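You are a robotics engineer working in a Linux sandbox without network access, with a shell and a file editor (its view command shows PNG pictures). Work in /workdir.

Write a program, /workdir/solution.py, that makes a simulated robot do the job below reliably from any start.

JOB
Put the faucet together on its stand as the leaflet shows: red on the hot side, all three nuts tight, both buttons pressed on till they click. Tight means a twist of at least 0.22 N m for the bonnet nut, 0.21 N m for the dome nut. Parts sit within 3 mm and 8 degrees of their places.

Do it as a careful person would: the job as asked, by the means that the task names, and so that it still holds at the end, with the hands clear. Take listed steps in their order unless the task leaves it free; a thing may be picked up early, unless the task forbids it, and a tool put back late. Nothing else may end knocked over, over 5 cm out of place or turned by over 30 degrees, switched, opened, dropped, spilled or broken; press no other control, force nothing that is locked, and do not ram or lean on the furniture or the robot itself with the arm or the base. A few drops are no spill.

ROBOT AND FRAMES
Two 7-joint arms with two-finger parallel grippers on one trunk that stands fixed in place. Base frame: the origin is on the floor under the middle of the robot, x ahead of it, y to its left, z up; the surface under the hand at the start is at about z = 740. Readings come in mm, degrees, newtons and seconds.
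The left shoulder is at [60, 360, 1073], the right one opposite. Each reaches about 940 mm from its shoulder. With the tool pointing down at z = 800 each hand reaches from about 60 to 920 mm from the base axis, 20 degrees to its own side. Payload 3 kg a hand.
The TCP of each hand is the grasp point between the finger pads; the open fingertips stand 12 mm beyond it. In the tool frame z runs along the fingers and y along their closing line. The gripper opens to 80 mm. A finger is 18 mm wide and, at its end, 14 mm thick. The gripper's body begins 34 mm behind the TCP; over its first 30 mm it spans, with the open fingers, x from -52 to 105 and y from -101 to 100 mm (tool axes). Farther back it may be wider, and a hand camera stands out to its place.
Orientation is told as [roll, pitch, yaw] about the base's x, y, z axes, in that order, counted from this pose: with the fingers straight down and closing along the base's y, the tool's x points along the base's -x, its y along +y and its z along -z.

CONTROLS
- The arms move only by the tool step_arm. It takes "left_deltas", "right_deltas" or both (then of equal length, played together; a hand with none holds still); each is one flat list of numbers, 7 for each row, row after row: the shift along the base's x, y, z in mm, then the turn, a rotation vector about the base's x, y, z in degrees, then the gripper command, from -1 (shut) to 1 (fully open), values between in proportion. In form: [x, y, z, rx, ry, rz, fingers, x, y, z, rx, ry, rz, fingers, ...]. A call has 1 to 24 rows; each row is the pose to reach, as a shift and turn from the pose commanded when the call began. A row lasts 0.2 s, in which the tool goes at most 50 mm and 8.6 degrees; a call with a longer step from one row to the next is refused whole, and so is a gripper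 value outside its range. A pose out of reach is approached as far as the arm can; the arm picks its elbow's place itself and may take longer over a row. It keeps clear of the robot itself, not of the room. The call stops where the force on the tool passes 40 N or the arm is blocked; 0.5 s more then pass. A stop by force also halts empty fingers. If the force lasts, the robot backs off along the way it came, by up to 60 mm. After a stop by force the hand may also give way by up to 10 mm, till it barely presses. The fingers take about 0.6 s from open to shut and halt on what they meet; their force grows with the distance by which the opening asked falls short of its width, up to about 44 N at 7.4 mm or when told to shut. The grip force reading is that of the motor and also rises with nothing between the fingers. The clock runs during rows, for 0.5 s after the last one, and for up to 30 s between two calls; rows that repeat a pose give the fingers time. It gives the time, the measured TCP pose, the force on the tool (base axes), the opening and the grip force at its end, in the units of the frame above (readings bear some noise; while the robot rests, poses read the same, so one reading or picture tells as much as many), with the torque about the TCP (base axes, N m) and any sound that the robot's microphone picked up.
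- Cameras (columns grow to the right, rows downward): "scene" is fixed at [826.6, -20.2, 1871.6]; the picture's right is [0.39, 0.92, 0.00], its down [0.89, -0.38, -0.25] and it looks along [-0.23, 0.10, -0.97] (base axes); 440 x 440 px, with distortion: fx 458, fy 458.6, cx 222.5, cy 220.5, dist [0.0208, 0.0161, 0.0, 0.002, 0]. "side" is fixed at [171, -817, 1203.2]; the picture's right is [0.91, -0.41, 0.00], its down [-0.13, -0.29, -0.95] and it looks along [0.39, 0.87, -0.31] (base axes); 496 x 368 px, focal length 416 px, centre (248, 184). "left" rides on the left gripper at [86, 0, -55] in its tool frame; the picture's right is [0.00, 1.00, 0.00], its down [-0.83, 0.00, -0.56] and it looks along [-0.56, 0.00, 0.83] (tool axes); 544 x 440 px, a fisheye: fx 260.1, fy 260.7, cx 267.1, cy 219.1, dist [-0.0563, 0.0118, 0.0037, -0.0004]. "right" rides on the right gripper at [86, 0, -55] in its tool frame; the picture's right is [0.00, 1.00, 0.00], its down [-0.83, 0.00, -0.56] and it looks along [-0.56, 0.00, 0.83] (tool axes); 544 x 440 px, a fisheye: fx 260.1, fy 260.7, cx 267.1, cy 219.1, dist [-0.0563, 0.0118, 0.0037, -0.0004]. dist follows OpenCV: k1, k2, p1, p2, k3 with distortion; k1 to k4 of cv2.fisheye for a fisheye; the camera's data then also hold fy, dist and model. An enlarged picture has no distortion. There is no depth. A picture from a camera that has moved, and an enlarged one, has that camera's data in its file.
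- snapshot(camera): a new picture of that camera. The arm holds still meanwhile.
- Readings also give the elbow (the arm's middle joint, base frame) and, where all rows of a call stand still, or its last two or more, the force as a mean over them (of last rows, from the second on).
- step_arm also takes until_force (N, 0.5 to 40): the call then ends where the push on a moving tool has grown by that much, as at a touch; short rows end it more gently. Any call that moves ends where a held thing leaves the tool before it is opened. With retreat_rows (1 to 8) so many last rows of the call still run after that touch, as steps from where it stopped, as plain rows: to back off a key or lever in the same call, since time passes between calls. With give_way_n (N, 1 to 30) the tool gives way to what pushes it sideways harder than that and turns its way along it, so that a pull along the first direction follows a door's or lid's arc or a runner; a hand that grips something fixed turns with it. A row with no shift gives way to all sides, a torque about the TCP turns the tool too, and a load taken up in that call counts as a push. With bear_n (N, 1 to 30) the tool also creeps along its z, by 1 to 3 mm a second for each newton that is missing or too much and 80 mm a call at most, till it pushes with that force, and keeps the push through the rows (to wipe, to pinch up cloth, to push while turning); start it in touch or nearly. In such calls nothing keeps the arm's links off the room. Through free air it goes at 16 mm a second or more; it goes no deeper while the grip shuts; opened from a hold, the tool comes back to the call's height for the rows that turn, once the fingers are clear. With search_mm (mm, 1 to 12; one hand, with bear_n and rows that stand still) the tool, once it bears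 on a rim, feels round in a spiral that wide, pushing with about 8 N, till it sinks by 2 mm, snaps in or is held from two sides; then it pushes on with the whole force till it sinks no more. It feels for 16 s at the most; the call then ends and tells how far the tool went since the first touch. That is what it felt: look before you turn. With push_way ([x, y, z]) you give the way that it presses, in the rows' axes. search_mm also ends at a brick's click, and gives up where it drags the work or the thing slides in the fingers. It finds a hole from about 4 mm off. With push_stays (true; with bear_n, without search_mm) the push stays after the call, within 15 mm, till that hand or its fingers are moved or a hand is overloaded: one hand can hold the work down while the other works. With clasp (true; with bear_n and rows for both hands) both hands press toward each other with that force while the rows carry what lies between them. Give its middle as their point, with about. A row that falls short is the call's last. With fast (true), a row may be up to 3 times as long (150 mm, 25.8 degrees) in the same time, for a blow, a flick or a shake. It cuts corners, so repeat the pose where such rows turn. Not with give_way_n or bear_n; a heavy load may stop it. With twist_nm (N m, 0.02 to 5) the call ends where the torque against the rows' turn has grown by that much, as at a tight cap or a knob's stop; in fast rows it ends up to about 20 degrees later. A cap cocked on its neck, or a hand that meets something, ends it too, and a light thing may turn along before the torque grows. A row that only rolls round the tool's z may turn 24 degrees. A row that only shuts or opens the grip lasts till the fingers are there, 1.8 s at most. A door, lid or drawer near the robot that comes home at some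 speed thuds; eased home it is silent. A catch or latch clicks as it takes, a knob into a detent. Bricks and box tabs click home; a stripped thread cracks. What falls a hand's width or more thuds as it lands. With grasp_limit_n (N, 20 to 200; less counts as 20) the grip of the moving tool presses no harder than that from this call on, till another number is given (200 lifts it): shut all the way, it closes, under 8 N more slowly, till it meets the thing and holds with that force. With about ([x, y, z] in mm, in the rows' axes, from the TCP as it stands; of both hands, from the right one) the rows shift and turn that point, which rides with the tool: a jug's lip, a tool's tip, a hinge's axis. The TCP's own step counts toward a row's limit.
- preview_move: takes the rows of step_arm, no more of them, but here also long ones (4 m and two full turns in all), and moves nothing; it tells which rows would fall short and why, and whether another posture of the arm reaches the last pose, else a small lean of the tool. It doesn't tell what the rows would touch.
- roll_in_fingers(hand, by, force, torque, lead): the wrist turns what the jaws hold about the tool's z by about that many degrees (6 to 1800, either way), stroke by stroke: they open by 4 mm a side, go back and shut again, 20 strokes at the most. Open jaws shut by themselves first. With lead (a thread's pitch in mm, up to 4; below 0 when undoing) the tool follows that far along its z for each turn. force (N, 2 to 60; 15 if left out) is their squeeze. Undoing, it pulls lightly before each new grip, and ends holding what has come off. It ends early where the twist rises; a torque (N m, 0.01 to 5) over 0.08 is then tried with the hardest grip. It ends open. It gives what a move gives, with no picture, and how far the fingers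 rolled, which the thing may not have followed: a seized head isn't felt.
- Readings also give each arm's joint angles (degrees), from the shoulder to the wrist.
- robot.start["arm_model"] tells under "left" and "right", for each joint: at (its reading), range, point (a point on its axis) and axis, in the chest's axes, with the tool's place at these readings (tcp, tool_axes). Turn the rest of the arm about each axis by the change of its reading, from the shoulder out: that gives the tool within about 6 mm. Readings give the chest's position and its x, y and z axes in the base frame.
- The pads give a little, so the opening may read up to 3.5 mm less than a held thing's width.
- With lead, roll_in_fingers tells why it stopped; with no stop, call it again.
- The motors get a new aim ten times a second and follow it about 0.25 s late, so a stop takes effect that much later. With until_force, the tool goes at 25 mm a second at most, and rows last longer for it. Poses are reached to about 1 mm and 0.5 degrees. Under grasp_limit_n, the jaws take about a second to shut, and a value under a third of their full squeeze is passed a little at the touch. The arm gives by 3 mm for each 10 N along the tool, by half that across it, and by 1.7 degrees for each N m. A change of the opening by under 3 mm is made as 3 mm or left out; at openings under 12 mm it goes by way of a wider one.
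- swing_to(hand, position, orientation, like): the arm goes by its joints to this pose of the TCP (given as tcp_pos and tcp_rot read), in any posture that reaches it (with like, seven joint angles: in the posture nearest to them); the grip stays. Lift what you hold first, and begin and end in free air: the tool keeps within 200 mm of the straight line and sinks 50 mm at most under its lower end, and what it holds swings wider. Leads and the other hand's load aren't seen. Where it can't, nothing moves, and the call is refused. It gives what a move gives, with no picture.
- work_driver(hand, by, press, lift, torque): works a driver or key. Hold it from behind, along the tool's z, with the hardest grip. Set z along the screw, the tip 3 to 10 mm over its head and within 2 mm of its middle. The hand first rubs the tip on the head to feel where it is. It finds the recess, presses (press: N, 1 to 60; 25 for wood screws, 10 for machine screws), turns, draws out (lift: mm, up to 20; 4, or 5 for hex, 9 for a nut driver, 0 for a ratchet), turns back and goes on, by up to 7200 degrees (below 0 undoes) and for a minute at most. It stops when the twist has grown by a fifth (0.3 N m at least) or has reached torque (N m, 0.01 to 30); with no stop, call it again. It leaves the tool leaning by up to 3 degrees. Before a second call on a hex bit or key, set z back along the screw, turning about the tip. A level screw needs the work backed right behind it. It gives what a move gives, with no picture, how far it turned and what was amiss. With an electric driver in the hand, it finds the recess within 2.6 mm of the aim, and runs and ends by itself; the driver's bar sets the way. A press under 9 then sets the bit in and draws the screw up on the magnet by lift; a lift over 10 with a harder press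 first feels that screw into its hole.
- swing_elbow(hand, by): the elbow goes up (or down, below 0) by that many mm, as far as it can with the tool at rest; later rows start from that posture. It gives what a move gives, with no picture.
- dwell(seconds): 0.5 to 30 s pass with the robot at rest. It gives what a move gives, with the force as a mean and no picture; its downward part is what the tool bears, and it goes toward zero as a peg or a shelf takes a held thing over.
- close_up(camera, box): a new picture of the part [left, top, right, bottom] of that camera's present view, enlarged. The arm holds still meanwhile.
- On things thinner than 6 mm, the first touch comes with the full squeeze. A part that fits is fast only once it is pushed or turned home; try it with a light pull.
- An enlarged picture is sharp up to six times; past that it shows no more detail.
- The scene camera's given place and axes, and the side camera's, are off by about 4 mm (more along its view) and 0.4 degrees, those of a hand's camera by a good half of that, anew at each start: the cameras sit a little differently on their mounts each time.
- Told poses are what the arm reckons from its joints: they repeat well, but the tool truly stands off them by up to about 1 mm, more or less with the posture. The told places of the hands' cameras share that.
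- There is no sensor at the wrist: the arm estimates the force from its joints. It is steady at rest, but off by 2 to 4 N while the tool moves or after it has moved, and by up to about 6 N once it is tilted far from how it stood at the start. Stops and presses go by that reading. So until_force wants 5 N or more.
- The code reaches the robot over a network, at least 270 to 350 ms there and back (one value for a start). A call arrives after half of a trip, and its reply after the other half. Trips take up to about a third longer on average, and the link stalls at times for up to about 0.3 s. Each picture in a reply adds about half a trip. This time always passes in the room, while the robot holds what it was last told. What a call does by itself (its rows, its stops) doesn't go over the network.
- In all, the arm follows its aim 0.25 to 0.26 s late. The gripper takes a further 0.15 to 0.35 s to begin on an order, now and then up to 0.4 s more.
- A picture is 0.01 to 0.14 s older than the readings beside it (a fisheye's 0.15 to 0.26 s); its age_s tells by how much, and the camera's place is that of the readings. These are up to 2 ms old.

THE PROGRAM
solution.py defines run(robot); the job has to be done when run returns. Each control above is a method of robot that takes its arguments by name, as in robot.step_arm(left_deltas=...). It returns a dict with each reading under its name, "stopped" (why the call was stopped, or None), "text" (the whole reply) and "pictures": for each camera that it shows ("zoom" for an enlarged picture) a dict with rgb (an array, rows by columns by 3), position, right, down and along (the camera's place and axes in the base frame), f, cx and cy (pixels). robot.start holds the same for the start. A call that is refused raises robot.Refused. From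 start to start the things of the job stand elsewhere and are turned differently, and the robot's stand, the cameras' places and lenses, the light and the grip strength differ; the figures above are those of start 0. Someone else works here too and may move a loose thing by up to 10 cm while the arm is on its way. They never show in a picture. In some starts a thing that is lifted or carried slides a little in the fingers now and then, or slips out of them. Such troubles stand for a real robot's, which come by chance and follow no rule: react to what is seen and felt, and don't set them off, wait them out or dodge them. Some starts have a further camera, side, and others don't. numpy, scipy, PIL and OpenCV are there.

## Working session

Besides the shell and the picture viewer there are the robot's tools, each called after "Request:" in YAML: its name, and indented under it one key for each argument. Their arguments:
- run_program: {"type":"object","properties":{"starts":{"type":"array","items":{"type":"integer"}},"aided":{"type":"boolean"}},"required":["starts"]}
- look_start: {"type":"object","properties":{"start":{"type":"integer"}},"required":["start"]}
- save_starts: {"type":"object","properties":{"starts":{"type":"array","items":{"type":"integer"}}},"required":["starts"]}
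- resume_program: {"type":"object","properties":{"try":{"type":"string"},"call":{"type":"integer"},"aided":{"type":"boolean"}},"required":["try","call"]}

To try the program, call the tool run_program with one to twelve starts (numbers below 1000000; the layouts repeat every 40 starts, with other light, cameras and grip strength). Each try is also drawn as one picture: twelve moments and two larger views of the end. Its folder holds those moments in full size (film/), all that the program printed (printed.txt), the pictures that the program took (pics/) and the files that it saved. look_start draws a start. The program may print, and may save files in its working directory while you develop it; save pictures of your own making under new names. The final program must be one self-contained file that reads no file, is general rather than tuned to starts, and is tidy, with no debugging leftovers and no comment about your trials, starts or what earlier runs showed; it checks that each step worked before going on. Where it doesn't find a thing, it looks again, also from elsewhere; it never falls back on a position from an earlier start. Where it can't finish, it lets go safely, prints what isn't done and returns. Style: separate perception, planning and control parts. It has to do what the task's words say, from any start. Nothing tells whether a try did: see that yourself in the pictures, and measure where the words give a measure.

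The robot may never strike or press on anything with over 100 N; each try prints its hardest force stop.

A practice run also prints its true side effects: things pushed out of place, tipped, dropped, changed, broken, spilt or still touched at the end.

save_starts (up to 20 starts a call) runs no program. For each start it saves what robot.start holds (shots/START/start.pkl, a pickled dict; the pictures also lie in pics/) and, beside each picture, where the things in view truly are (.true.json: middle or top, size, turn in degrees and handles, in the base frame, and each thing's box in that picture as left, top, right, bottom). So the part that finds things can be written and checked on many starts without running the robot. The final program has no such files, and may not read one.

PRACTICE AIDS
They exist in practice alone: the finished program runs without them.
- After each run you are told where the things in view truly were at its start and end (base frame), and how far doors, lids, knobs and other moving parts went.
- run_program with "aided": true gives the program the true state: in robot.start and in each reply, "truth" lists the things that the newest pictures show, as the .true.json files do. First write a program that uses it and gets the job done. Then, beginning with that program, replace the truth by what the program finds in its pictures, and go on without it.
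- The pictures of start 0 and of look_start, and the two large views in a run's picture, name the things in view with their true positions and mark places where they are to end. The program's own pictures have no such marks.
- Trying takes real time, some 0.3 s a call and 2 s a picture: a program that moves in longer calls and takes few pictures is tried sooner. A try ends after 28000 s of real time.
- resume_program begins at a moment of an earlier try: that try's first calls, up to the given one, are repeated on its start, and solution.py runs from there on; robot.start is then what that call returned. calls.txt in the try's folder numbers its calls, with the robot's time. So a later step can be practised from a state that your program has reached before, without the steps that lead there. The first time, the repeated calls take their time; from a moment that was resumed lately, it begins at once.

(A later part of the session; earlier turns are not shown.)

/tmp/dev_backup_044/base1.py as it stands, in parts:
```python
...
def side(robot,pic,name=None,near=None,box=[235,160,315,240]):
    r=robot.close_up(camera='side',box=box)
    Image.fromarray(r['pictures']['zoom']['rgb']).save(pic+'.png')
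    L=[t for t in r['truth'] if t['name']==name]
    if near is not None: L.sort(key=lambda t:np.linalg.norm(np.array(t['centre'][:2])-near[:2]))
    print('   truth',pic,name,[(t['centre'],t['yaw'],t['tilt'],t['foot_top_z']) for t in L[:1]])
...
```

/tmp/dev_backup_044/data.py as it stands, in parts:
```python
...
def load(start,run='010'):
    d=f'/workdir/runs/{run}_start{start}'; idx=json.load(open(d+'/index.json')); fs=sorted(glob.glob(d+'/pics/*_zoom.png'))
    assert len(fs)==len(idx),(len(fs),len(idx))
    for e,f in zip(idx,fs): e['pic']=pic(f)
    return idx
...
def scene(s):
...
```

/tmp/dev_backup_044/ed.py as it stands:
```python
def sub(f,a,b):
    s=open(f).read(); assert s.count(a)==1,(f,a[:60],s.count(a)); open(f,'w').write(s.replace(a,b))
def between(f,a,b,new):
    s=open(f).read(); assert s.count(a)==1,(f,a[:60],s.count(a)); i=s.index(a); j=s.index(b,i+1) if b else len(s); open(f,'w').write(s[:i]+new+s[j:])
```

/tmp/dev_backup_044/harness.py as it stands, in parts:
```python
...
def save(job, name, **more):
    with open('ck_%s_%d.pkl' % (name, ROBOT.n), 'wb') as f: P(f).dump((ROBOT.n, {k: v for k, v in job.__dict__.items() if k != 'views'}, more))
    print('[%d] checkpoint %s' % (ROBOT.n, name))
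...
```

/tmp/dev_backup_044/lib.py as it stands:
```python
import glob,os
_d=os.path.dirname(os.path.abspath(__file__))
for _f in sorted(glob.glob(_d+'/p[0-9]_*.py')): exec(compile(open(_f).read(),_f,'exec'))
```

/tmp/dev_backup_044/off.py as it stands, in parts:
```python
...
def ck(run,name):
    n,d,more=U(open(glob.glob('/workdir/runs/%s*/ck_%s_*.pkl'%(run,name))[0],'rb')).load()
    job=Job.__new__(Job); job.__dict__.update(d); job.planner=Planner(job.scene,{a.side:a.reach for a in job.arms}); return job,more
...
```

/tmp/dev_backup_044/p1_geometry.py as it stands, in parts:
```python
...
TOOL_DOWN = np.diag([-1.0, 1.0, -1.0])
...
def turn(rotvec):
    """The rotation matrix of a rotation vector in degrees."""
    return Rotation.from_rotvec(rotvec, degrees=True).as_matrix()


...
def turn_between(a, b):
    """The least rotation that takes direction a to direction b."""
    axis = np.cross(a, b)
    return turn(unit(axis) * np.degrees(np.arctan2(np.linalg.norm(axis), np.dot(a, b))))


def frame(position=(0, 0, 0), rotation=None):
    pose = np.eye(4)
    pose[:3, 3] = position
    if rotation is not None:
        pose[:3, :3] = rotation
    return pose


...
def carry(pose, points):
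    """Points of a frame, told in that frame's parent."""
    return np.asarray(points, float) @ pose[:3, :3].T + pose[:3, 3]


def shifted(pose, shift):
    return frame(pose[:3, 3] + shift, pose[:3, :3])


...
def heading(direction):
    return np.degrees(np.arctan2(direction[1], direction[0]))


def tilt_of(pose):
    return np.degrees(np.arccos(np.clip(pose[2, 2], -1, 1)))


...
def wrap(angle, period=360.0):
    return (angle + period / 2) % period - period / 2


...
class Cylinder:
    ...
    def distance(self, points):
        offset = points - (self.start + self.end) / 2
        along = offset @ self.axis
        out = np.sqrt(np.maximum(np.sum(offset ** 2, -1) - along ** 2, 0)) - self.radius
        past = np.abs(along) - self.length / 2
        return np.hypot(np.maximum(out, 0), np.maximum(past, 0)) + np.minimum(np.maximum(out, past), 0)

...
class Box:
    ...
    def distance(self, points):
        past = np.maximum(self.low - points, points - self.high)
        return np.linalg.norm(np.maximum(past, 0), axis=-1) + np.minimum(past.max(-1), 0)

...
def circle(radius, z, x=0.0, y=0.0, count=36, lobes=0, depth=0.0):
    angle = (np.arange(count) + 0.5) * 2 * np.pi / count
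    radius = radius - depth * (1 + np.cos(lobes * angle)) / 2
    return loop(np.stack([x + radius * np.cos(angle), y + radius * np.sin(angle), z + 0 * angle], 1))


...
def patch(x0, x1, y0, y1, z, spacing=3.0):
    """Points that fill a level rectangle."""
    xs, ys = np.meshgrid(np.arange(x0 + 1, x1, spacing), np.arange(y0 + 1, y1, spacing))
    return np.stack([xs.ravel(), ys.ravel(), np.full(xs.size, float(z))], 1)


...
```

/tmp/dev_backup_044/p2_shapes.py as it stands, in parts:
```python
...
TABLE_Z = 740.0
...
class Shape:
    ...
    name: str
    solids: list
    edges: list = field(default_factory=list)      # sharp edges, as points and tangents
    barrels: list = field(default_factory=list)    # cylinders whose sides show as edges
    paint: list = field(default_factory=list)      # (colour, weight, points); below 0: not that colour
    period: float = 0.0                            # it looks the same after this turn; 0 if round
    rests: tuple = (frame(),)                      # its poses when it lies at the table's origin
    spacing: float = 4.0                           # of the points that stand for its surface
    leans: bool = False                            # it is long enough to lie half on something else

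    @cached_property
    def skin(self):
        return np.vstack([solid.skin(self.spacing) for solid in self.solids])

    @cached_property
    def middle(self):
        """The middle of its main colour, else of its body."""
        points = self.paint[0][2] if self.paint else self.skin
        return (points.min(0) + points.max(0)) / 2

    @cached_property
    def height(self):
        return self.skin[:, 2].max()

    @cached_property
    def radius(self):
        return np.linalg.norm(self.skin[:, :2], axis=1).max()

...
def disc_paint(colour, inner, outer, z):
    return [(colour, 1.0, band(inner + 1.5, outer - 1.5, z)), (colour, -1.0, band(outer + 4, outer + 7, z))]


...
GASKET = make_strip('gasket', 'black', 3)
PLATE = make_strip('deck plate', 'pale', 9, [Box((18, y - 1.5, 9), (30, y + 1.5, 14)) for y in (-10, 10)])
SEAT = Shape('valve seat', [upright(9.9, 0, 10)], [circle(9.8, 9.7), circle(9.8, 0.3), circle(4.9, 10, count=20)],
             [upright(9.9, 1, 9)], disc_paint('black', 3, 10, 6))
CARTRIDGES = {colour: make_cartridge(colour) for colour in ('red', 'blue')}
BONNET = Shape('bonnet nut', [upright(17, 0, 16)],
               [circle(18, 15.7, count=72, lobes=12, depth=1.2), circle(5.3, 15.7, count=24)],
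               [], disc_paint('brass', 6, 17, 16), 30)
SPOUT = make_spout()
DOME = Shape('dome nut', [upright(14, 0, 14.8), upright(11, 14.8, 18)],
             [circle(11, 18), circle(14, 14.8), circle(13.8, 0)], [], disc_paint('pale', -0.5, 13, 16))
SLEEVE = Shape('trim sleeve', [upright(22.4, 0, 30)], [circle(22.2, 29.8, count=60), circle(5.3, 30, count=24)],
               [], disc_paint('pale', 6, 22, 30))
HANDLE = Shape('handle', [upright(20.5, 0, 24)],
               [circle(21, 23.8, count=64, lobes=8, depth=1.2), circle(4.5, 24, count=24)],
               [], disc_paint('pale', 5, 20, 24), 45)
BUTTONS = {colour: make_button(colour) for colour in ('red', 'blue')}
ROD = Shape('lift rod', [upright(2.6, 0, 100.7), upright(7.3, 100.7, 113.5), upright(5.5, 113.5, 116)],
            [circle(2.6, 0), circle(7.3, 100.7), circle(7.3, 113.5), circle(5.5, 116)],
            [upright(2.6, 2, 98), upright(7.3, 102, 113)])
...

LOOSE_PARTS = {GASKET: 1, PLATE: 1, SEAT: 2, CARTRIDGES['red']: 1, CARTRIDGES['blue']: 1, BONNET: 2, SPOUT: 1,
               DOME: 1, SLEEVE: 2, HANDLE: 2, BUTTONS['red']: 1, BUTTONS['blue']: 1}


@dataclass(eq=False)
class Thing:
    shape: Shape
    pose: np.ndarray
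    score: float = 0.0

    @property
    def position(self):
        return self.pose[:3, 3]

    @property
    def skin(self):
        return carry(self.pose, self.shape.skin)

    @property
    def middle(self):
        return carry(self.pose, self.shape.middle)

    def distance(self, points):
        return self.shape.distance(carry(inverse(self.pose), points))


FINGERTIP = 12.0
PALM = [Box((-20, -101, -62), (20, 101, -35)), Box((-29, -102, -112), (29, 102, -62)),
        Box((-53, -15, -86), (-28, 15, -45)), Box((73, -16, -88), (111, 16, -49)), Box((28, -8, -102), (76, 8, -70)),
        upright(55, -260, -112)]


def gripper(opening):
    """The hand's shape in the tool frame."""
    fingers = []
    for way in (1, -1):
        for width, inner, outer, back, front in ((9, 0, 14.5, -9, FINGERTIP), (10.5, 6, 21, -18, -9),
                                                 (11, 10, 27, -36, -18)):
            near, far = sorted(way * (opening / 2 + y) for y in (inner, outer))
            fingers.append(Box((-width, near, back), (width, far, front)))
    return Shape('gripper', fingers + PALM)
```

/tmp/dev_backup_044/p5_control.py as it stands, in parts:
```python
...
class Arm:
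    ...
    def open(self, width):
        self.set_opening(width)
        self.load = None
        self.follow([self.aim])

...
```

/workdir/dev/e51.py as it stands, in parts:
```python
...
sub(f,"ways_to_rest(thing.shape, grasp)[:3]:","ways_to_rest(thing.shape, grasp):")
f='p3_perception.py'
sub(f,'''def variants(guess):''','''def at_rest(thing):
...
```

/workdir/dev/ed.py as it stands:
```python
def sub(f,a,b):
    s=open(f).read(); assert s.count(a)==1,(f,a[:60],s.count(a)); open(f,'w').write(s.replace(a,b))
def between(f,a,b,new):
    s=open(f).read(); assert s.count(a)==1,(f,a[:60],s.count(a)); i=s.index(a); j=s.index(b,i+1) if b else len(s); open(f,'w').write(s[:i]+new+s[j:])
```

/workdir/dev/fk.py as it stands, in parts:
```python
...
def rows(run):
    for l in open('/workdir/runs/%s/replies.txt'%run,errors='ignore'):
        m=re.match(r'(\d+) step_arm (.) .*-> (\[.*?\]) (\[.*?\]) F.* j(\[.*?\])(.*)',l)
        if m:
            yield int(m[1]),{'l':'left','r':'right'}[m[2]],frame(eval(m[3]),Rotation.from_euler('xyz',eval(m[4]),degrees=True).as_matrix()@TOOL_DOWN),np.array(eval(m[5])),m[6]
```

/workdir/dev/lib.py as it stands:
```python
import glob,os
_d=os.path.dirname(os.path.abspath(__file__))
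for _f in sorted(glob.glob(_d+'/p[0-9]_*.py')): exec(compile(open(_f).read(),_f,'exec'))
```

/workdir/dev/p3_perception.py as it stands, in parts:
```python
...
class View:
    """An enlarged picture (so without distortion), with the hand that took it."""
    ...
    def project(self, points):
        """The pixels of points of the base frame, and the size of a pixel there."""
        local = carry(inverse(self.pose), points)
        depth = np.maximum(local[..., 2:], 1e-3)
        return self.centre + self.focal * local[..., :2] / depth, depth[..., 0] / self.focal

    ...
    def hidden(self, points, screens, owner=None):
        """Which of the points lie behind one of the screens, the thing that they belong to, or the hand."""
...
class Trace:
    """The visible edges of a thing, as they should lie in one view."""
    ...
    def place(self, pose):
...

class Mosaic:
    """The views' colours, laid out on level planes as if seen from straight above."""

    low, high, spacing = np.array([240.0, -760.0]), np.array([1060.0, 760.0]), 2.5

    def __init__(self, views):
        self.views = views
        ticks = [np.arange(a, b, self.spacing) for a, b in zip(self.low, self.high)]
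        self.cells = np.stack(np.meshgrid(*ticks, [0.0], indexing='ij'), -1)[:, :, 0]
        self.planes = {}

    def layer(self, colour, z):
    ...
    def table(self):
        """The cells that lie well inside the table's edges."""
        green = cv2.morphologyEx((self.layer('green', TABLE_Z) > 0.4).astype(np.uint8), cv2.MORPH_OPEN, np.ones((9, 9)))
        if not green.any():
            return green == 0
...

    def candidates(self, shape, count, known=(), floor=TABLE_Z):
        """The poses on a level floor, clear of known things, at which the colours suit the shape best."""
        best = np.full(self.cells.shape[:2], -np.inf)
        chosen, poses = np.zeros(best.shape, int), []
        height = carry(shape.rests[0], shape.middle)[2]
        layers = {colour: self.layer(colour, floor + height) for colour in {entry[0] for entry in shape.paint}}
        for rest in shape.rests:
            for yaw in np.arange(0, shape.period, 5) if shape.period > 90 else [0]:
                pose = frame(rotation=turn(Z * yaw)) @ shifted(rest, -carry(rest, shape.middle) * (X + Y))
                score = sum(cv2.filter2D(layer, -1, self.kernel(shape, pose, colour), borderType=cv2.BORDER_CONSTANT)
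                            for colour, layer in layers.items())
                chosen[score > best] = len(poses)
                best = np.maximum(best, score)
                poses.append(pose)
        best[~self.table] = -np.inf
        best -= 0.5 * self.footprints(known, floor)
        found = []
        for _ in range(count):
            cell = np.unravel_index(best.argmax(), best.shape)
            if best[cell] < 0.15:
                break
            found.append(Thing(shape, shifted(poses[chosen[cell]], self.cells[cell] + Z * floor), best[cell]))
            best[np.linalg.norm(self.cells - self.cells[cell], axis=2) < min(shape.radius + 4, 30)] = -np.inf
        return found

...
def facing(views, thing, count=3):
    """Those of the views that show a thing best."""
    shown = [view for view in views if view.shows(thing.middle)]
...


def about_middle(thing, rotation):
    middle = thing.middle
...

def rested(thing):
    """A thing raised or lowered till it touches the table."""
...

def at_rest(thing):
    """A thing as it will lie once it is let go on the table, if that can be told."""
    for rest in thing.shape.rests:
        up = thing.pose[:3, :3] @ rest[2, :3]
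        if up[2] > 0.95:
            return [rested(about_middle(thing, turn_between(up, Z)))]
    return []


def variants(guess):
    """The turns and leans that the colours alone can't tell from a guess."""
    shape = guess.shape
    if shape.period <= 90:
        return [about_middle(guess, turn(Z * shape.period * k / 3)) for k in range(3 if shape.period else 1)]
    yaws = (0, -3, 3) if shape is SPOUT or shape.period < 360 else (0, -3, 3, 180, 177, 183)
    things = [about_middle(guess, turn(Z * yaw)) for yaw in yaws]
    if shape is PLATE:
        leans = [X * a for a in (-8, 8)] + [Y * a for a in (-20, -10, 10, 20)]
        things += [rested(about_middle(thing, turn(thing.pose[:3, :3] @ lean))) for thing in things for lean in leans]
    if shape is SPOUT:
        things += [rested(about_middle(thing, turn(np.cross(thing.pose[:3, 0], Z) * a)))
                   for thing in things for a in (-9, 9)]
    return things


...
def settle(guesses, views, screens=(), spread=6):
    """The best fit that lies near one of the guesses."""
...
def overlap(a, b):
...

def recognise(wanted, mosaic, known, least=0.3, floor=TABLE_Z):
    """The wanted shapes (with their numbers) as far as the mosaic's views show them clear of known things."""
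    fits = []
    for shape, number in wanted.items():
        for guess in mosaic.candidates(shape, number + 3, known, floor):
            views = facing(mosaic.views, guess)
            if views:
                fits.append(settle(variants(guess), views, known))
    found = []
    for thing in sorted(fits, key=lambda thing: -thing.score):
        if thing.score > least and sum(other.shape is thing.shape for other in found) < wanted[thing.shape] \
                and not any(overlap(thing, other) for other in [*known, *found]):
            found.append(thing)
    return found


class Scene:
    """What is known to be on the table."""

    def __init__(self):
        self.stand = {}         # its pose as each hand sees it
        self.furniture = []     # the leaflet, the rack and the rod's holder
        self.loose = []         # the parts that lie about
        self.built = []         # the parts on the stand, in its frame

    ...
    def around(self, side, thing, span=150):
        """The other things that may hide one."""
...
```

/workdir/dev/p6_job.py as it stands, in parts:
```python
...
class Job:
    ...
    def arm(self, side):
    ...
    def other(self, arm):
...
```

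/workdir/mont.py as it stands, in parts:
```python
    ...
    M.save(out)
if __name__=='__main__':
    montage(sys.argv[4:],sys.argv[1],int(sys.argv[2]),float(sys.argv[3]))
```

```bash
cd /workdir/dev; cat > rv.py <<'EOF'
from off import *
import json,re
def pic(run,n):
    f=glob.glob('/workdir/runs/%s/pics/*%d_zoom.json'%(run,n)); f=[x for x in f if int(x.split('/')[-1].split('_')[0])==n][0]
    j={k:np.array(v) if isinstance(v,list) else v for k,v in json.load(open(f)).items()}; j['rgb']=np.array(Image.open(f.replace('.json','.png')).convert('RGB')); return j
def state(run,n,side):
    last=None
    for l in open('/workdir/runs/%s/replies.txt'%run,errors='ignore'):
        m=re.match(r'(\d+) (?:step_arm|swing_to) (.) .*-> (\[.*?\]) (\[.*?\]) F.*? o([\d.]+) ',l)
        if m and int(m[1])<=n and m[2]==side[0]: last=m
    return frame(eval(last[3]),Rotation.from_euler('xyz',eval(last[4]),degrees=True).as_matrix()@TOOL_DOWN),float(last[5])
def view(job,run,n,side):
    pose,o=state(run,n,side); return View(pic(run,n),job.arm(side).camera,Thing(gripper(o),pose))
EOF
ls ../runs/045_start11/pics | grep "^10[67]" | tr '\n' ' '; python - <<'EOF'
from rv import *
run='045_start11'; job,_=ck(run,'step16'); v=view(job,run,1067,'right'); rod=job.scene.loose[0]
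o=job.scene.around('right',rod); print([t.shape.name for t in o])
print(len(Trace(v,rod,o).own),len(Trace(v,rod,()).own), job.scene.furniture[2].distance(rod.position+Z*5), v.eye)
print(v.hidden(rod.position[None]+Z*5,o))
EOF
```

```text
1060_zoom.json 1060_zoom.png 1062_zoom.json 1062_zoom.png 1065_zoom.json 1065_zoom.png Traceback (most recent call last):
  File "<stdin>", line 2, in <module>
  File "/workdir/dev/rv.py", line 13, in view
    pose,o=state(run,n,side); return View(pic(run,n),job.arm(side).camera,Thing(gripper(o),pose))
                                          ~~~^^^^^^^
  File "/workdir/dev/rv.py", line 4, in pic
    f=glob.glob('/workdir/runs/%s/pics/*%d_zoom.json'%(run,n)); f=[x for x in f if int(x.split('/')[-1].split('_')[0])==n][0]
                                                                  ~~~~~~~~~~~~~~~~~~~~~~~~~~~~~~~~~~~~~~~~~~~~~~~~~~~~~~~~^^^
IndexError: list index out of range
```

```bash
cd /workdir/runs/045_start11; ls pics | grep png | sort -n | tail -22 | tr '\n' ' '; ls pics | wc -l; grep -a close_up replies.txt | cut -d' ' -f1 | tail -22 | tr '\n' ' '; grep -ac close_up replies.txt; sed -n 1,3p calls.txt; tail -3 calls.txt; grep -a "^1\(06[0-9]\) " calls.txt | cut -c1-100
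```

```text
1087_zoom.png 1088_zoom.png 1090_zoom.png 1093_zoom.png 1095_zoom.png 1098_zoom.png 1121_zoom.png 1122_zoom.png 1124_zoom.png 1127_zoom.png 1129_zoom.png 1130_zoom.png 1133_zoom.png 1134_zoom.png 1136_zoom.png 1137_zoom.png 1152_zoom.png 1153_zoom.png 1165_zoom.png 1166_zoom.png 1179_zoom.png 1180_zoom.png 366
1025 1026 1028 1031 1033 1036 1058 1059 1061 1064 1066 1067 1070 1071 1073 1074 1089 1090 1102 1103 1116 1117 179
1 3.1 s step_arm
2 4.7 s step_arm
3 5.0 s close_up
1139 1913.8 s step_arm
1140 1915.3 s step_arm
1141 1919.0 s step_arm
1060 1797.8 s step_arm
1061 1798.1 s close_up
1062 1799.3 s step_arm
1063 1801.6 s step_arm
1064 1801.9 s close_up
1065 1803.5 s step_arm
1066 1803.8 s close_up
1067 1804.3 s close_up
1068 1805.7 s step_arm
1069 1807.7 s step_arm
```

```bash
cd /workdir/dev; python - <<'EOF'
from ed import *
between('rv.py',"    f=glob.glob('/workdir/runs/%s/pics/*%d_zoom","    j={k:","""    calls=[int(l.split()[0]) for l in open('/workdir/runs/%s/replies.txt'%run,errors='ignore') if ' close_up ' in l]
    f=sorted(glob.glob('/workdir/runs/%s/pics/*_zoom.json'%run),key=lambda x:int(x.split('/')[-1].split('_')[0]))[calls.index(n)]
""")
EOF
python - <<'EOF'
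from rv import *
run='045_start11'; job,_=ck(run,'step16'); v=view(job,run,1067,'right'); rod=job.scene.loose[0]
o=job.scene.around('right',rod); print([t.shape.name for t in o])
print(len(Trace(v,rod,o).own),len(Trace(v,rod,()).own), job.scene.furniture[2].distance(rod.position+Z*5), v.eye)
print(v.hidden(rod.position[None]+Z*5,o))
ims=[]
for n in (1058,1059,1061,1064,1066,1070,1073,1089): ims.append(cv2.resize(pic(run,n)['rgb'],(330,330)))
Image.fromarray(np.vstack([np.hstack(ims[:4]),np.hstack(ims[4:])])).save('/tmp/m.png')
EOF
```

```text
['leaflet', 'rod holder']
8 48 -6.999999999999886 [ 737.2  -124.24  881.23]
[ True]
```

View /tmp/m.png

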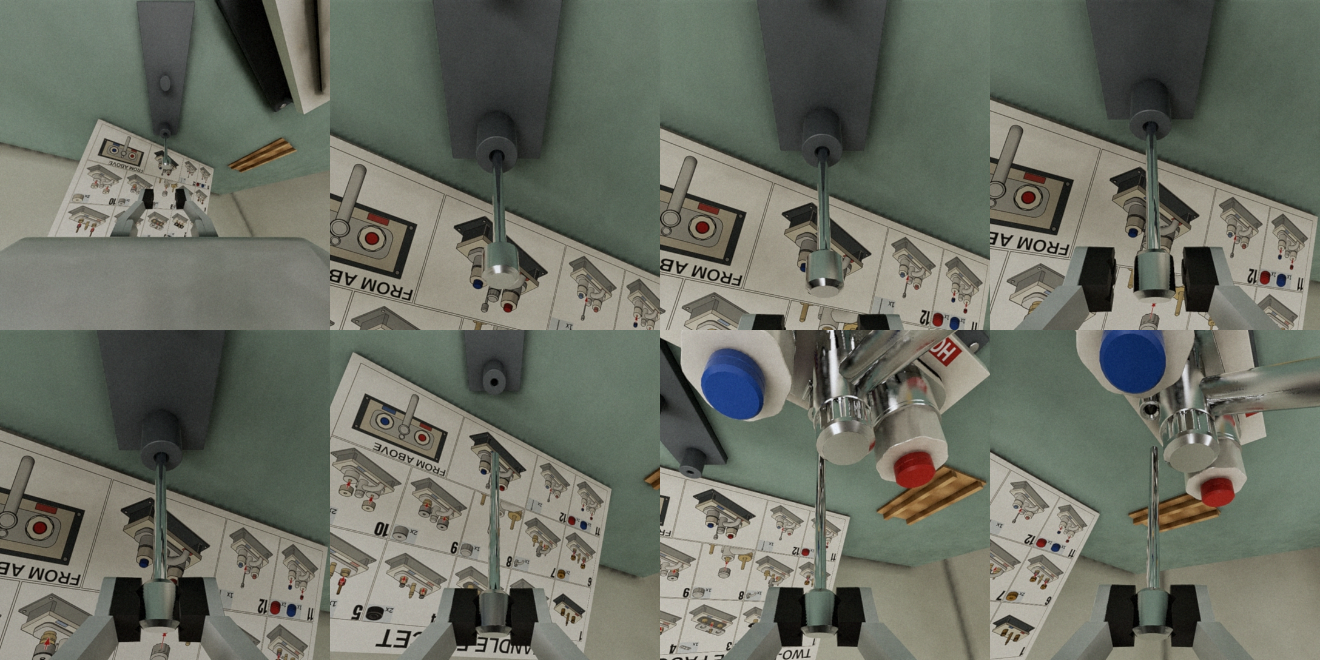

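```bash
cd /workdir/dev; grep -n "def run" -A45 x*.py | grep -l drops x*.py; cat $(grep -l drops.pkl x*.py | head -1) | head -50; python - <<'EOF'
from drops import *
for s in (1,2):
    S,V,N=load(s); print(s,len(V),len(N),V[0].size)
EOF
grep -a "truth\|tilt" ../runs/042_start1/printed.txt | tail -3 | cut -c1-1500
```

```text
x40.py
import os, json
def run(robot):
    job, m = begin(robot); job.survey(); print(os.getcwd())
    mode = int(abs(job.scene.stand['right'][1, 3]) // 45)   # 0: start 3, 1: start 1, 2: start 2
    rng = np.random.default_rng(mode); spots = [(x, y) for x in (380, 470) for y in np.arange(-480, 481, 120)]
    for k, thing in enumerate([t for t in job.scene.loose if t.shape not in (ROD, GASKET, SPOUT)] + [t for t in job.scene.loose if t.shape in (ROD, GASKET)]):
        try:
            opts = [(g[0].cost, s, g[0]) for s in ('left', 'right') for g in [job.planner.grasps(s, thing, carrying_grasps(thing))[0]] if g]
            if not opts: continue
            c, s, g = min(opts, key=lambda o: o[0]); arm = job.pick(Errand(c, s, thing, g))
            taken = np.array([t.middle[:2] for t in job.scene.loose] + [[0, 0]])
            spot = max([p for p in spots if p[1] * arm.outward > -130], key=lambda p: min(80, np.linalg.norm(taken - p, axis=1).min()) + rng.random()); spots.remove(spot)
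            if mode == 0:
                goal = tool_pose((*spot, 0)); goal = at_height(goal, travel_height(goal, arm.load)); arm.travel(shifted(goal, X * 100))
                arm.set_opening(arm.opening + 10); arm.load = None; arm.follow(arm.reach.route(arm.aim, shifted(goal, -X * 40), 35))
            else:
                goal = tool_pose((*spot, 0), rng.uniform(-20, 20) + 90 * -arm.outward * 0, [0, 0, 0][mode]) @ frame(rotation=turn(X * arm.outward * rng.uniform(60, 88)))
                goal = at_height(goal, 860); arm.travel(goal); arm.open(arm.opening + 25)
            arm.rise(); arm.travel(tool_pose((spot[0] + 20, spot[1], 920)))
            arm.look(np.array([*spot, 745.]), 130); log('dropped', thing.shape.name, [(t['centre'], t['tilt']) for t in ROBOT.last['truth'] if t['name'] == TRUE.get(thing.shape.name, thing.shape.name)], spot)
        except Trouble as e:
            print('Trouble', e)
            for a in job.arms: a.load = None; a.open(70); a.rise()
    data = []
    def rec(arm, v, tag): data.append(dict(side=arm.side, tag=tag, rgb=v.rgb.astype(np.uint8), told=v.told, f=v.focal, c=v.centre, hand=v.hand.pose, opening=arm.opening, truth=ROBOT.last['truth']))
    for arm in job.arms:
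        look = arm.look
        arm.look = lambda p, s, arm=arm, look=look: (lambda v: (rec(arm, v, 'survey'), v)[1])(look(p, s))
        job.sweep(arm); del arm.look
    T = {(t['name'], tuple(t['centre'])): t for d in data for t in d['truth']}
    for t in sorted(T.values(), key=lambda t: t['centre'][1]):
        if t['tilt'] > 5 and 'spout' not in t['name'] and t['centre'][2] > 700:
            arm = job.arms[t['centre'][1] < 0]; job.other(arm).park(); p = np.array(t['centre']); arm.set_opening(60)
            try:
                for z in (910, 830):
                    arm.travel(tool_pose((p[0], p[1], z))); rec(arm, arm.look(p, 45 if 'seat' in t['name'] or 'button' in t['name'] or 'nut' in t['name'] else 60), t['name'])
            except Trouble as e: print(e)
    pickle.dump(dict(data=data, truth=list(T.values()), stand=job.scene.stand, furniture=[(t.shape.name, t.pose) for t in job.scene.furniture], mount={a.side: a.camera.mount for a in job.arms}, table={a.side: a.camera.table_colour for a in job.arms}), open('drops.pkl', 'wb'))
    print(' ' * 4000); print('end')
1 8 14 [544 544]
2 8 15 [544 544]
[171]   in hand red button@[ 903.6 -386.3  741.1] y-0.0 t0.0 s0.81 shift [-0.08 -0.7   0.09] free 0.85 err [-0.4 -0.3  0.6] tilt 0
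[188]   in hand valve seat@[777.2 -58.6 740.5] y-0.0 t0.0 s0.52 shift [-0.02 -0.79 -0.19] free 0.55 err [ 0.1 -0.6  0.5] tilt 0
[206]   in hand bonnet nut@[788.6 109.5 740.5] y8.6 t0.0 s0.84 shift [-0.1   0.13 -0.08] free 0.94 err [-0.4  0.5  0.5] tilt 0
```

```bash
cd /workdir/dev; grep -a "dropped" ../runs/042_start[123]/printed.txt | cut -d: -f2- | cut -c1-140 | sed 's/np.int64//g' | head -40; python - <<'EOF'
from drops import *
ims=[]
for s in (1,2):
    S,V,N=load(s)
    for v in N: ims.append(cv2.resize(v.rgb.astype(np.uint8)[72:472,72:472],(230,230),interpolation=cv2.INTER_AREA))
ims+= [ims[0]*0]*(30-len(ims))
Image.fromarray(np.vstack([np.hstack(ims[k:k+6]) for k in range(0,30,6)])).save('/tmp/m.png')
EOF
```

```text
[60] dropped red cartridge [([389.0, 284.0, 750.0], 90)] (380, (240))
[77] dropped trim sleeve [([604.0, -243.0, 755.0], 0), ([454.0, 13.0, 755.0], 180)] (470, (-120))
[93] dropped blue cartridge [([425.0, -226.0, 750.0], 90)] (380, (-360))
[114] dropped deck plate [([347.0, -172.0, 747.0], 0)] (380, (-120))
[142] dropped handle [([613.0, -321.0, 752.0], 0), ([11112.0, -4851.0, -59998.0], 81)] (470, (-360))
[160] dropped bonnet nut [([468.0, 98.0, 748.0], 0), ([789.0, 110.0, 748.0], 0)] (470, (120))
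[178] dropped red button [([345.0, 99.0, 745.0], 180)] (380, (120))
[195] dropped valve seat [([407.0, -270.0, 745.0], 180), ([424.0, 24.0, 745.0], 0)] (380, (-480))
[212] dropped bonnet nut [] (470, (360))
[229] dropped trim sleeve [] (470, (-240))
[246] dropped handle [] (380, (-240))
[262] dropped blue button [] (470, (-480))
[279] dropped gasket [] (380, (480))
[300] dropped lift rod [] (380, (0))
[63] dropped handle [([579.0, -272.0, 752.0], 0), ([386.0, -265.0, 752.0], 0)] (380, (-240))
[81] dropped bonnet nut [([515.0, -59.0, 748.0], 0), ([478.0, 413.0, 748.0], 180)] (470, (480))
[99] dropped handle [([474.0, -500.0, 752.0], 0), ([386.0, -265.0, 752.0], 0)] (470, (-480))
[117] dropped blue cartridge [([447.0, 261.0, 750.0], 90)] (470, (240))
[134] dropped bonnet nut [] (380, (-360))
[152] dropped red cartridge [] (380, (480))
[180] dropped valve seat [] (380, (360))
[197] dropped trim sleeve [] (380, (-120))
[213] dropped dome nut [] (380, (120))
[230] dropped valve seat [] (470, (0))
[246] dropped blue button [] (380, (-480))
[262] dropped red button [] (470, (-360))
[279] dropped trim sleeve [] (380, (0))
[296] dropped gasket [] (470, (120))
[317] dropped lift rod [] (470, (-120))
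[59] dropped valve seat [([414.0, 480.0, 745.0], 0), ([608.0, 210.0, 745.0], 0)] (380, (480))
[75] dropped handle [([708.0, -354.0, 752.0], 0), ([420.0, 3.0, 752.0], 0)] (380, (0))
[90] dropped deck plate [([397.0, 289.0, 747.0], 0)] (380, (240))
[105] dropped blue cartridge [([543.0, 490.0, 750.0], 90)] (470, (480))
[121] dropped handle [([432.0, -247.0, 752.0], 0), ([420.0, 3.0, 752.0], 0)] (380, (-240))
[136] dropped red cartridge [([298.0, 123.0, 750.0], 90)] (380, (120))
[151] dropped trim sleeve [] (470, (-480))
[167] dropped valve seat [] (470, (120))
[183] dropped dome nut [] (470, (-360))
[199] dropped bonnet nut [] (470, (240))
[215] dropped bonnet nut [] (380, (360))
```

View /tmp/m.png

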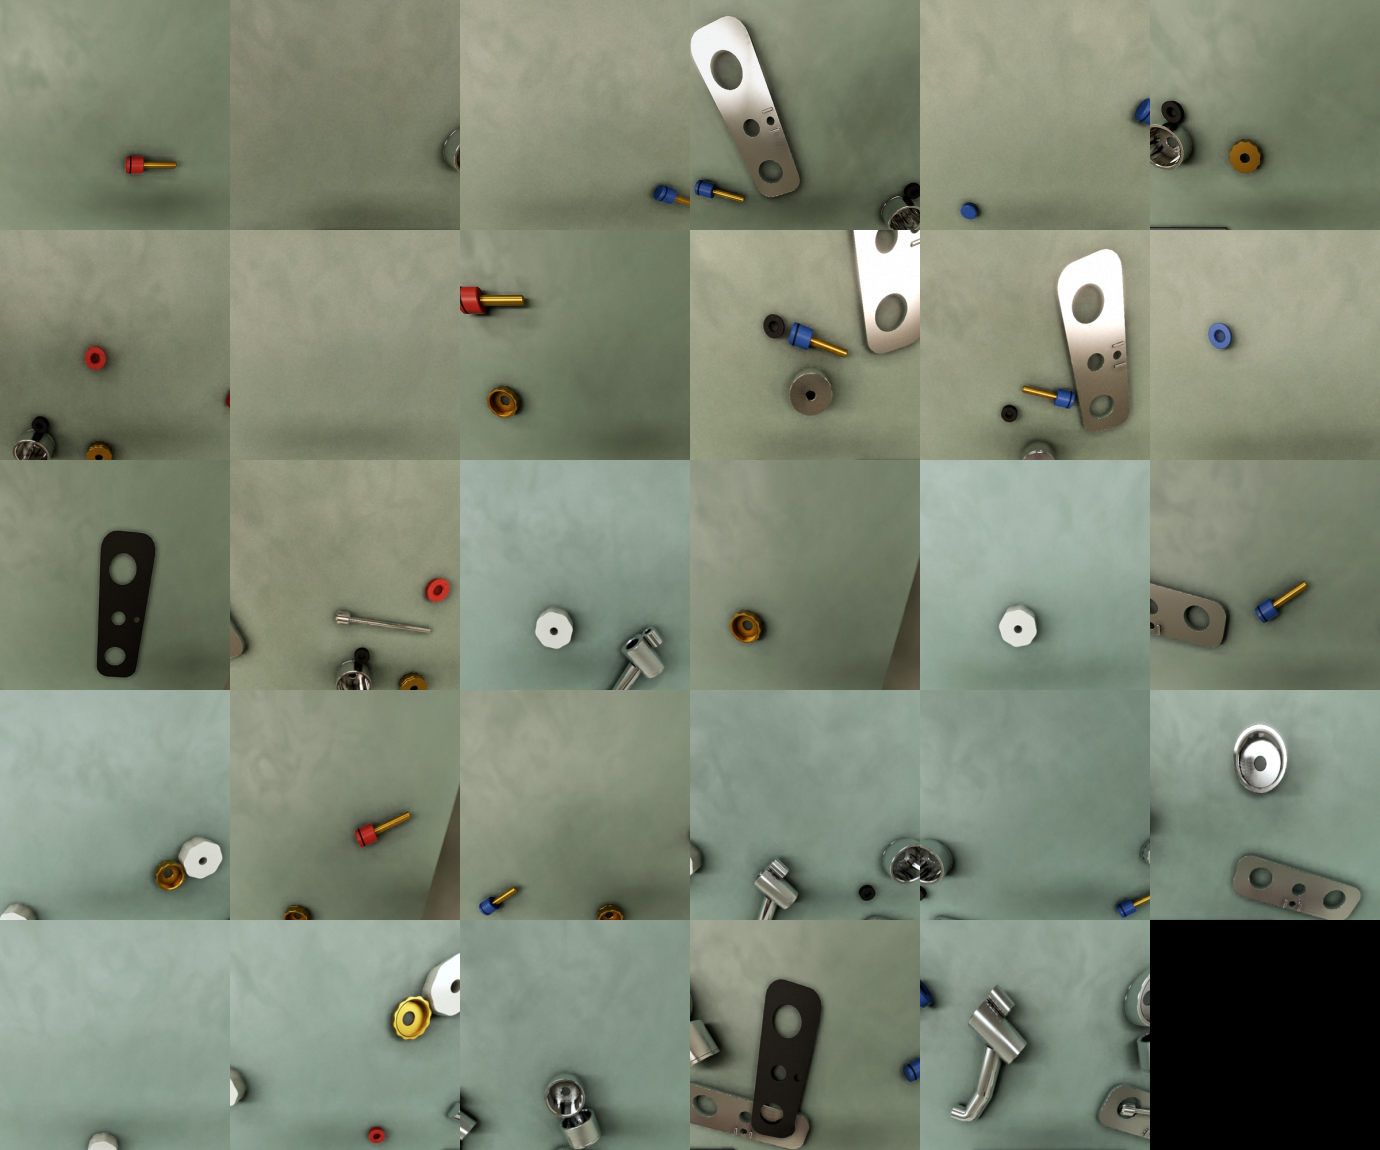

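```bash
cd /workdir/dev; cat > e55.py <<'EOF'
from ed import *
f='p2_shapes.py'
sub(f,'''    leans: bool = False                            # it is long enough to lie half on something else
''','''    leans: bool = False                            # it is long enough to lie half on something else
    tumbled_from: 'Shape' = None                   # the part of which this is the look when it has fallen over

    @property
    def part(self):
        return self.tumbled_from or self

    @property
    def round(self):
        """Whether it hardly matters how it is turned about its z."""
        return self.period <= 90
''')
sub(f,'''LOOSE_PARTS = {GASKET: 1, PLATE: 1, SEAT: 2, CARTRIDGES['red']: 1, CARTRIDGES['blue']: 1, BONNET: 2, SPOUT: 1,
               DOME: 1, SLEEVE: 2, HANDLE: 2, BUTTONS['red']: 1, BUTTONS['blue']: 1}
''','''LOOSE_PARTS = {GASKET: 1, PLATE: 1, SEAT: 2, CARTRIDGES['red']: 1, CARTRIDGES['blue']: 1, BONNET: 2, SPOUT: 1,
               DOME: 1, SLEEVE: 2, HANDLE: 2, BUTTONS['red']: 1, BUTTONS['blue']: 1, ROD: 1}

# The edges that show at a round part's foot, and its colour.
FEET = {SEAT: ([circle(4.9, 0, count=20)], 'black'),
        BONNET: ([circle(18, 0.3, count=72, lobes=12, depth=1.2), circle(14.3, 0, count=48)], 'brass'),
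        DOME: ([circle(14, 0), circle(5, 0, count=24)], 'pale'),
        SLEEVE: ([circle(22.2, 0.2, count=60), circle(20, 0, count=60)], 'pale'),
        HANDLE: ([circle(21, 0.2, count=64, lobes=8, depth=1.2), circle(4.5, 0, count=24)], 'pale'),
        ROD: ([], 'pale'), **{shape: ([circle(9.8, 0.3)], colour) for colour, shape in CARTRIDGES.items()},
        **{shape: ([circle(4.3, 0, count=30)], colour) for colour, shape in BUTTONS.items()}}


def on_its_side(shape):
    foot, colour = FEET[shape]
    plane = patch(-shape.radius - 9, shape.radius + 9, -9, shape.height + 9, 0, 1.0)[:, [0, 2, 1]]
    gap, stem = shape.distance(plane), (plane[:, 2] > 20) & (shape in CARTRIDGES.values())
    paint = [(colour, 1.0, plane[(gap < -1.2) & ~stem]), (colour, -1.0, plane[(gap > 3) & (gap < 7)])]
    if stem.any():
        paint = [(colour, 0.6, paint[0][2]), ('brass', 0.6, plane[(gap < -1.2) & stem]), paint[1]]
    rest = frame(Z * 2.6, turn(X * 87.3)) if shape is ROD else frame(Z * shape.radius, turn(X * 90))
    return replace(shape, edges=shape.edges + foot, barrels=shape.solids, paint=paint, period=360, rests=(rest,),
                   leans=shape is ROD, tumbled_from=shape)


def upside_down(shape):
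    foot, colour = FEET[shape]
    return replace(shape, edges=foot + [circle(10.9, 0)] * (shape in BUTTONS.values()), barrels=[],
                   paint=disc_paint(colour, 4, shape.radius, 2), rests=(frame(Z * shape.height, turn(X * 180)),),
                   tumbled_from=shape)


ON_ITS_SIDE = {shape: on_its_side(shape) for shape in FEET}
UPSIDE_DOWN = {shape: upside_down(shape) for shape in (BONNET, DOME, SLEEVE, *BUTTONS.values())}
EITHER_WAY_UP = (SEAT, HANDLE)


def looks_of(part):
    """The shapes that a part may show on the table."""
    return [part] * (part is not ROD) + [forms[part] for forms in (ON_ITS_SIDE, UPSIDE_DOWN) if part in forms]
''')
f='p3_perception.py'
sub(f,"np.array([240.0, -760.0])","np.array([180.0, -760.0])")
sub(f,"for yaw in np.arange(0, shape.period, 5) if shape.period > 90 else [0]:","for yaw in [0] if shape.round else np.arange(0, shape.period, 5):")
sub(f,'''                pose = frame(rotation=turn(Z * yaw)) @ shifted(rest, -carry(rest, shape.middle) * (X + Y))
''','''                pose = frame(rotation=turn(Z * yaw)) @ centred(shape, rest)
''')
sub(f,'''class Mosaic:''','''def centred(shape, pose):
    """The pose, shifted so that the shape's middle lies over the origin."""
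    return shifted(pose, -carry(pose, shape.middle) * (X + Y))


class Mosaic:''')
between(f,'def at_rest(thing):','def variants(guess):','''def laid(shape, place, yaw=0.0):
    """A shape lying on the table with its middle over a place."""
    return Thing(shape, frame((*place[:2], TABLE_Z), turn(Z * yaw)) @ centred(shape, shape.rests[0]))


def at_rest(thing):
    """How a thing will lie once it is let go on the table: a list of one, or of none if that can't be told."""
    part, tilt = thing.shape.part, tilt_of(thing.pose)
    if part.round:
        forms = (part, ON_ITS_SIDE[part], part if part in EITHER_WAY_UP else UPSIDE_DOWN.get(part))
        form = forms[round(tilt / 90)]
        known = form in looks_of(part) and abs(wrap(tilt, 90)) < 18
        return [laid(form, carry(thing.pose, form.middle * Z), heading(thing.pose[:, 2]) + 90)] if known else []
    ups = [thing.pose[:3, :3] @ rest[2, :3] for rest in part.rests]
    return [rested(about_middle(thing, turn_between(up, Z))) for up in ups if up[2] > 0.95]


''')
sub(f,'''    if shape.period <= 90:
        return''','''    if shape.round:
        return''')
sub(f,'''    things = [about_middle(guess, turn(Z * yaw)) for yaw in yaws]
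''','''    if shape.part.round and not shape.leans:
        yaws = range(0, 360, 12)
    things = [about_middle(guess, turn(Z * yaw)) for yaw in yaws]
''')
between(f,'def recognise(wanted, mosaic, known','class Scene:','''def recognise(wanted, mosaic, known, least=0.3, floor=TABLE_Z, tumbled=False):
    """The wanted parts (with their numbers) as far as the mosaic's views show them clear of known things."""
    fits = []
    for part, number in wanted.items():
        for shape in looks_of(part) if tumbled else [part] * (part is not ROD):
            for guess in mosaic.candidates(shape, number + 3, known, floor):
                views = facing(mosaic.views, guess)
                if views:
                    fits.append(settle(variants(guess), views, known))
    found = []
    for thing in sorted(fits, key=lambda thing: -thing.score):
        part = thing.shape.part
        if thing.score > least and sum(other.shape.part is part for other in found) < wanted[part] \\
                and not any(overlap(thing, other) for other in [*known, *found]):
            found.append(thing)
    return found


''')
EOF
python e55.py; cat > t33.py <<'EOF'
from drops import *
import sys,time
def nm(sh): return sh.name+('' if sh.tumbled_from is None else '/up' if sh.round else '/side')
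if __name__=='__main__':
  s=int(sys.argv[1]); S,V,N=load(s); M=Mosaic(V); t0=time.time()
  F=recognise(LOOSE_PARTS,M,S.things('right'),tumbled=True); print(time.time()-t0)
  for t in F: print(nm(t.shape),t.middle.round(),round(t.score,2),round(heading(t.pose[:,2])))
  pickle.dump([(nm(t.shape),t.pose) for t in F],open('/tmp/F%d.pkl'%s,'wb'))
  ims=[]
  for t in F:
    v=facing(V,t)[0]; im=v.rgb.astype(np.uint8); u,sc=v.project(t.middle); h=max(t.shape.span,30)/sc; k=110/h
    A=np.array([[k,0,110-k*u[0]],[0,k,110-k*u[1]]]); im=cv2.warpAffine(im,A,(220,220),flags=cv2.INTER_CUBIC)
    for p in Trace(v,t).pixels: cv2.circle(im,tuple(((p*k+A[:,2])*16).astype(int).tolist()),10,(255,0,255),-1,cv2.LINE_AA,4)
    cv2.putText(im,'%s %.2f'%(nm(t.shape)[-16:],t.score),(2,14),0,0.5,(255,255,0),1); ims.append(im)
  ims+=[ims[0]*0]*(18-len(ims)); Image.fromarray(np.vstack([np.hstack(ims[k:k+6]) for k in range(0,18,6)])).save('/tmp/m%d.png'%s)
EOF
export OMP_NUM_THREADS=1 OPENBLAS_NUM_THREADS=1; python t33.py 1 > /tmp/o1 2>&1 & python t33.py 2 > /tmp/o2 2>&1; wait; tail -18 /tmp/o1 | head -3;  head -3 /tmp/o2; python ../mont.py /tmp/m.png 1 1 /tmp/m1.png /tmp/m2.png
```

```text
67.17504620552063
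deck plate [ 346. -172.  749.] 0.88 -51
blue cartridge/side [ 385. -206.  750.] 0.84 -104
74.91632723808289
handle [ 474. -501.  764.] 0.88 -143
handle [ 386. -266.  764.] 0.85 -140
```

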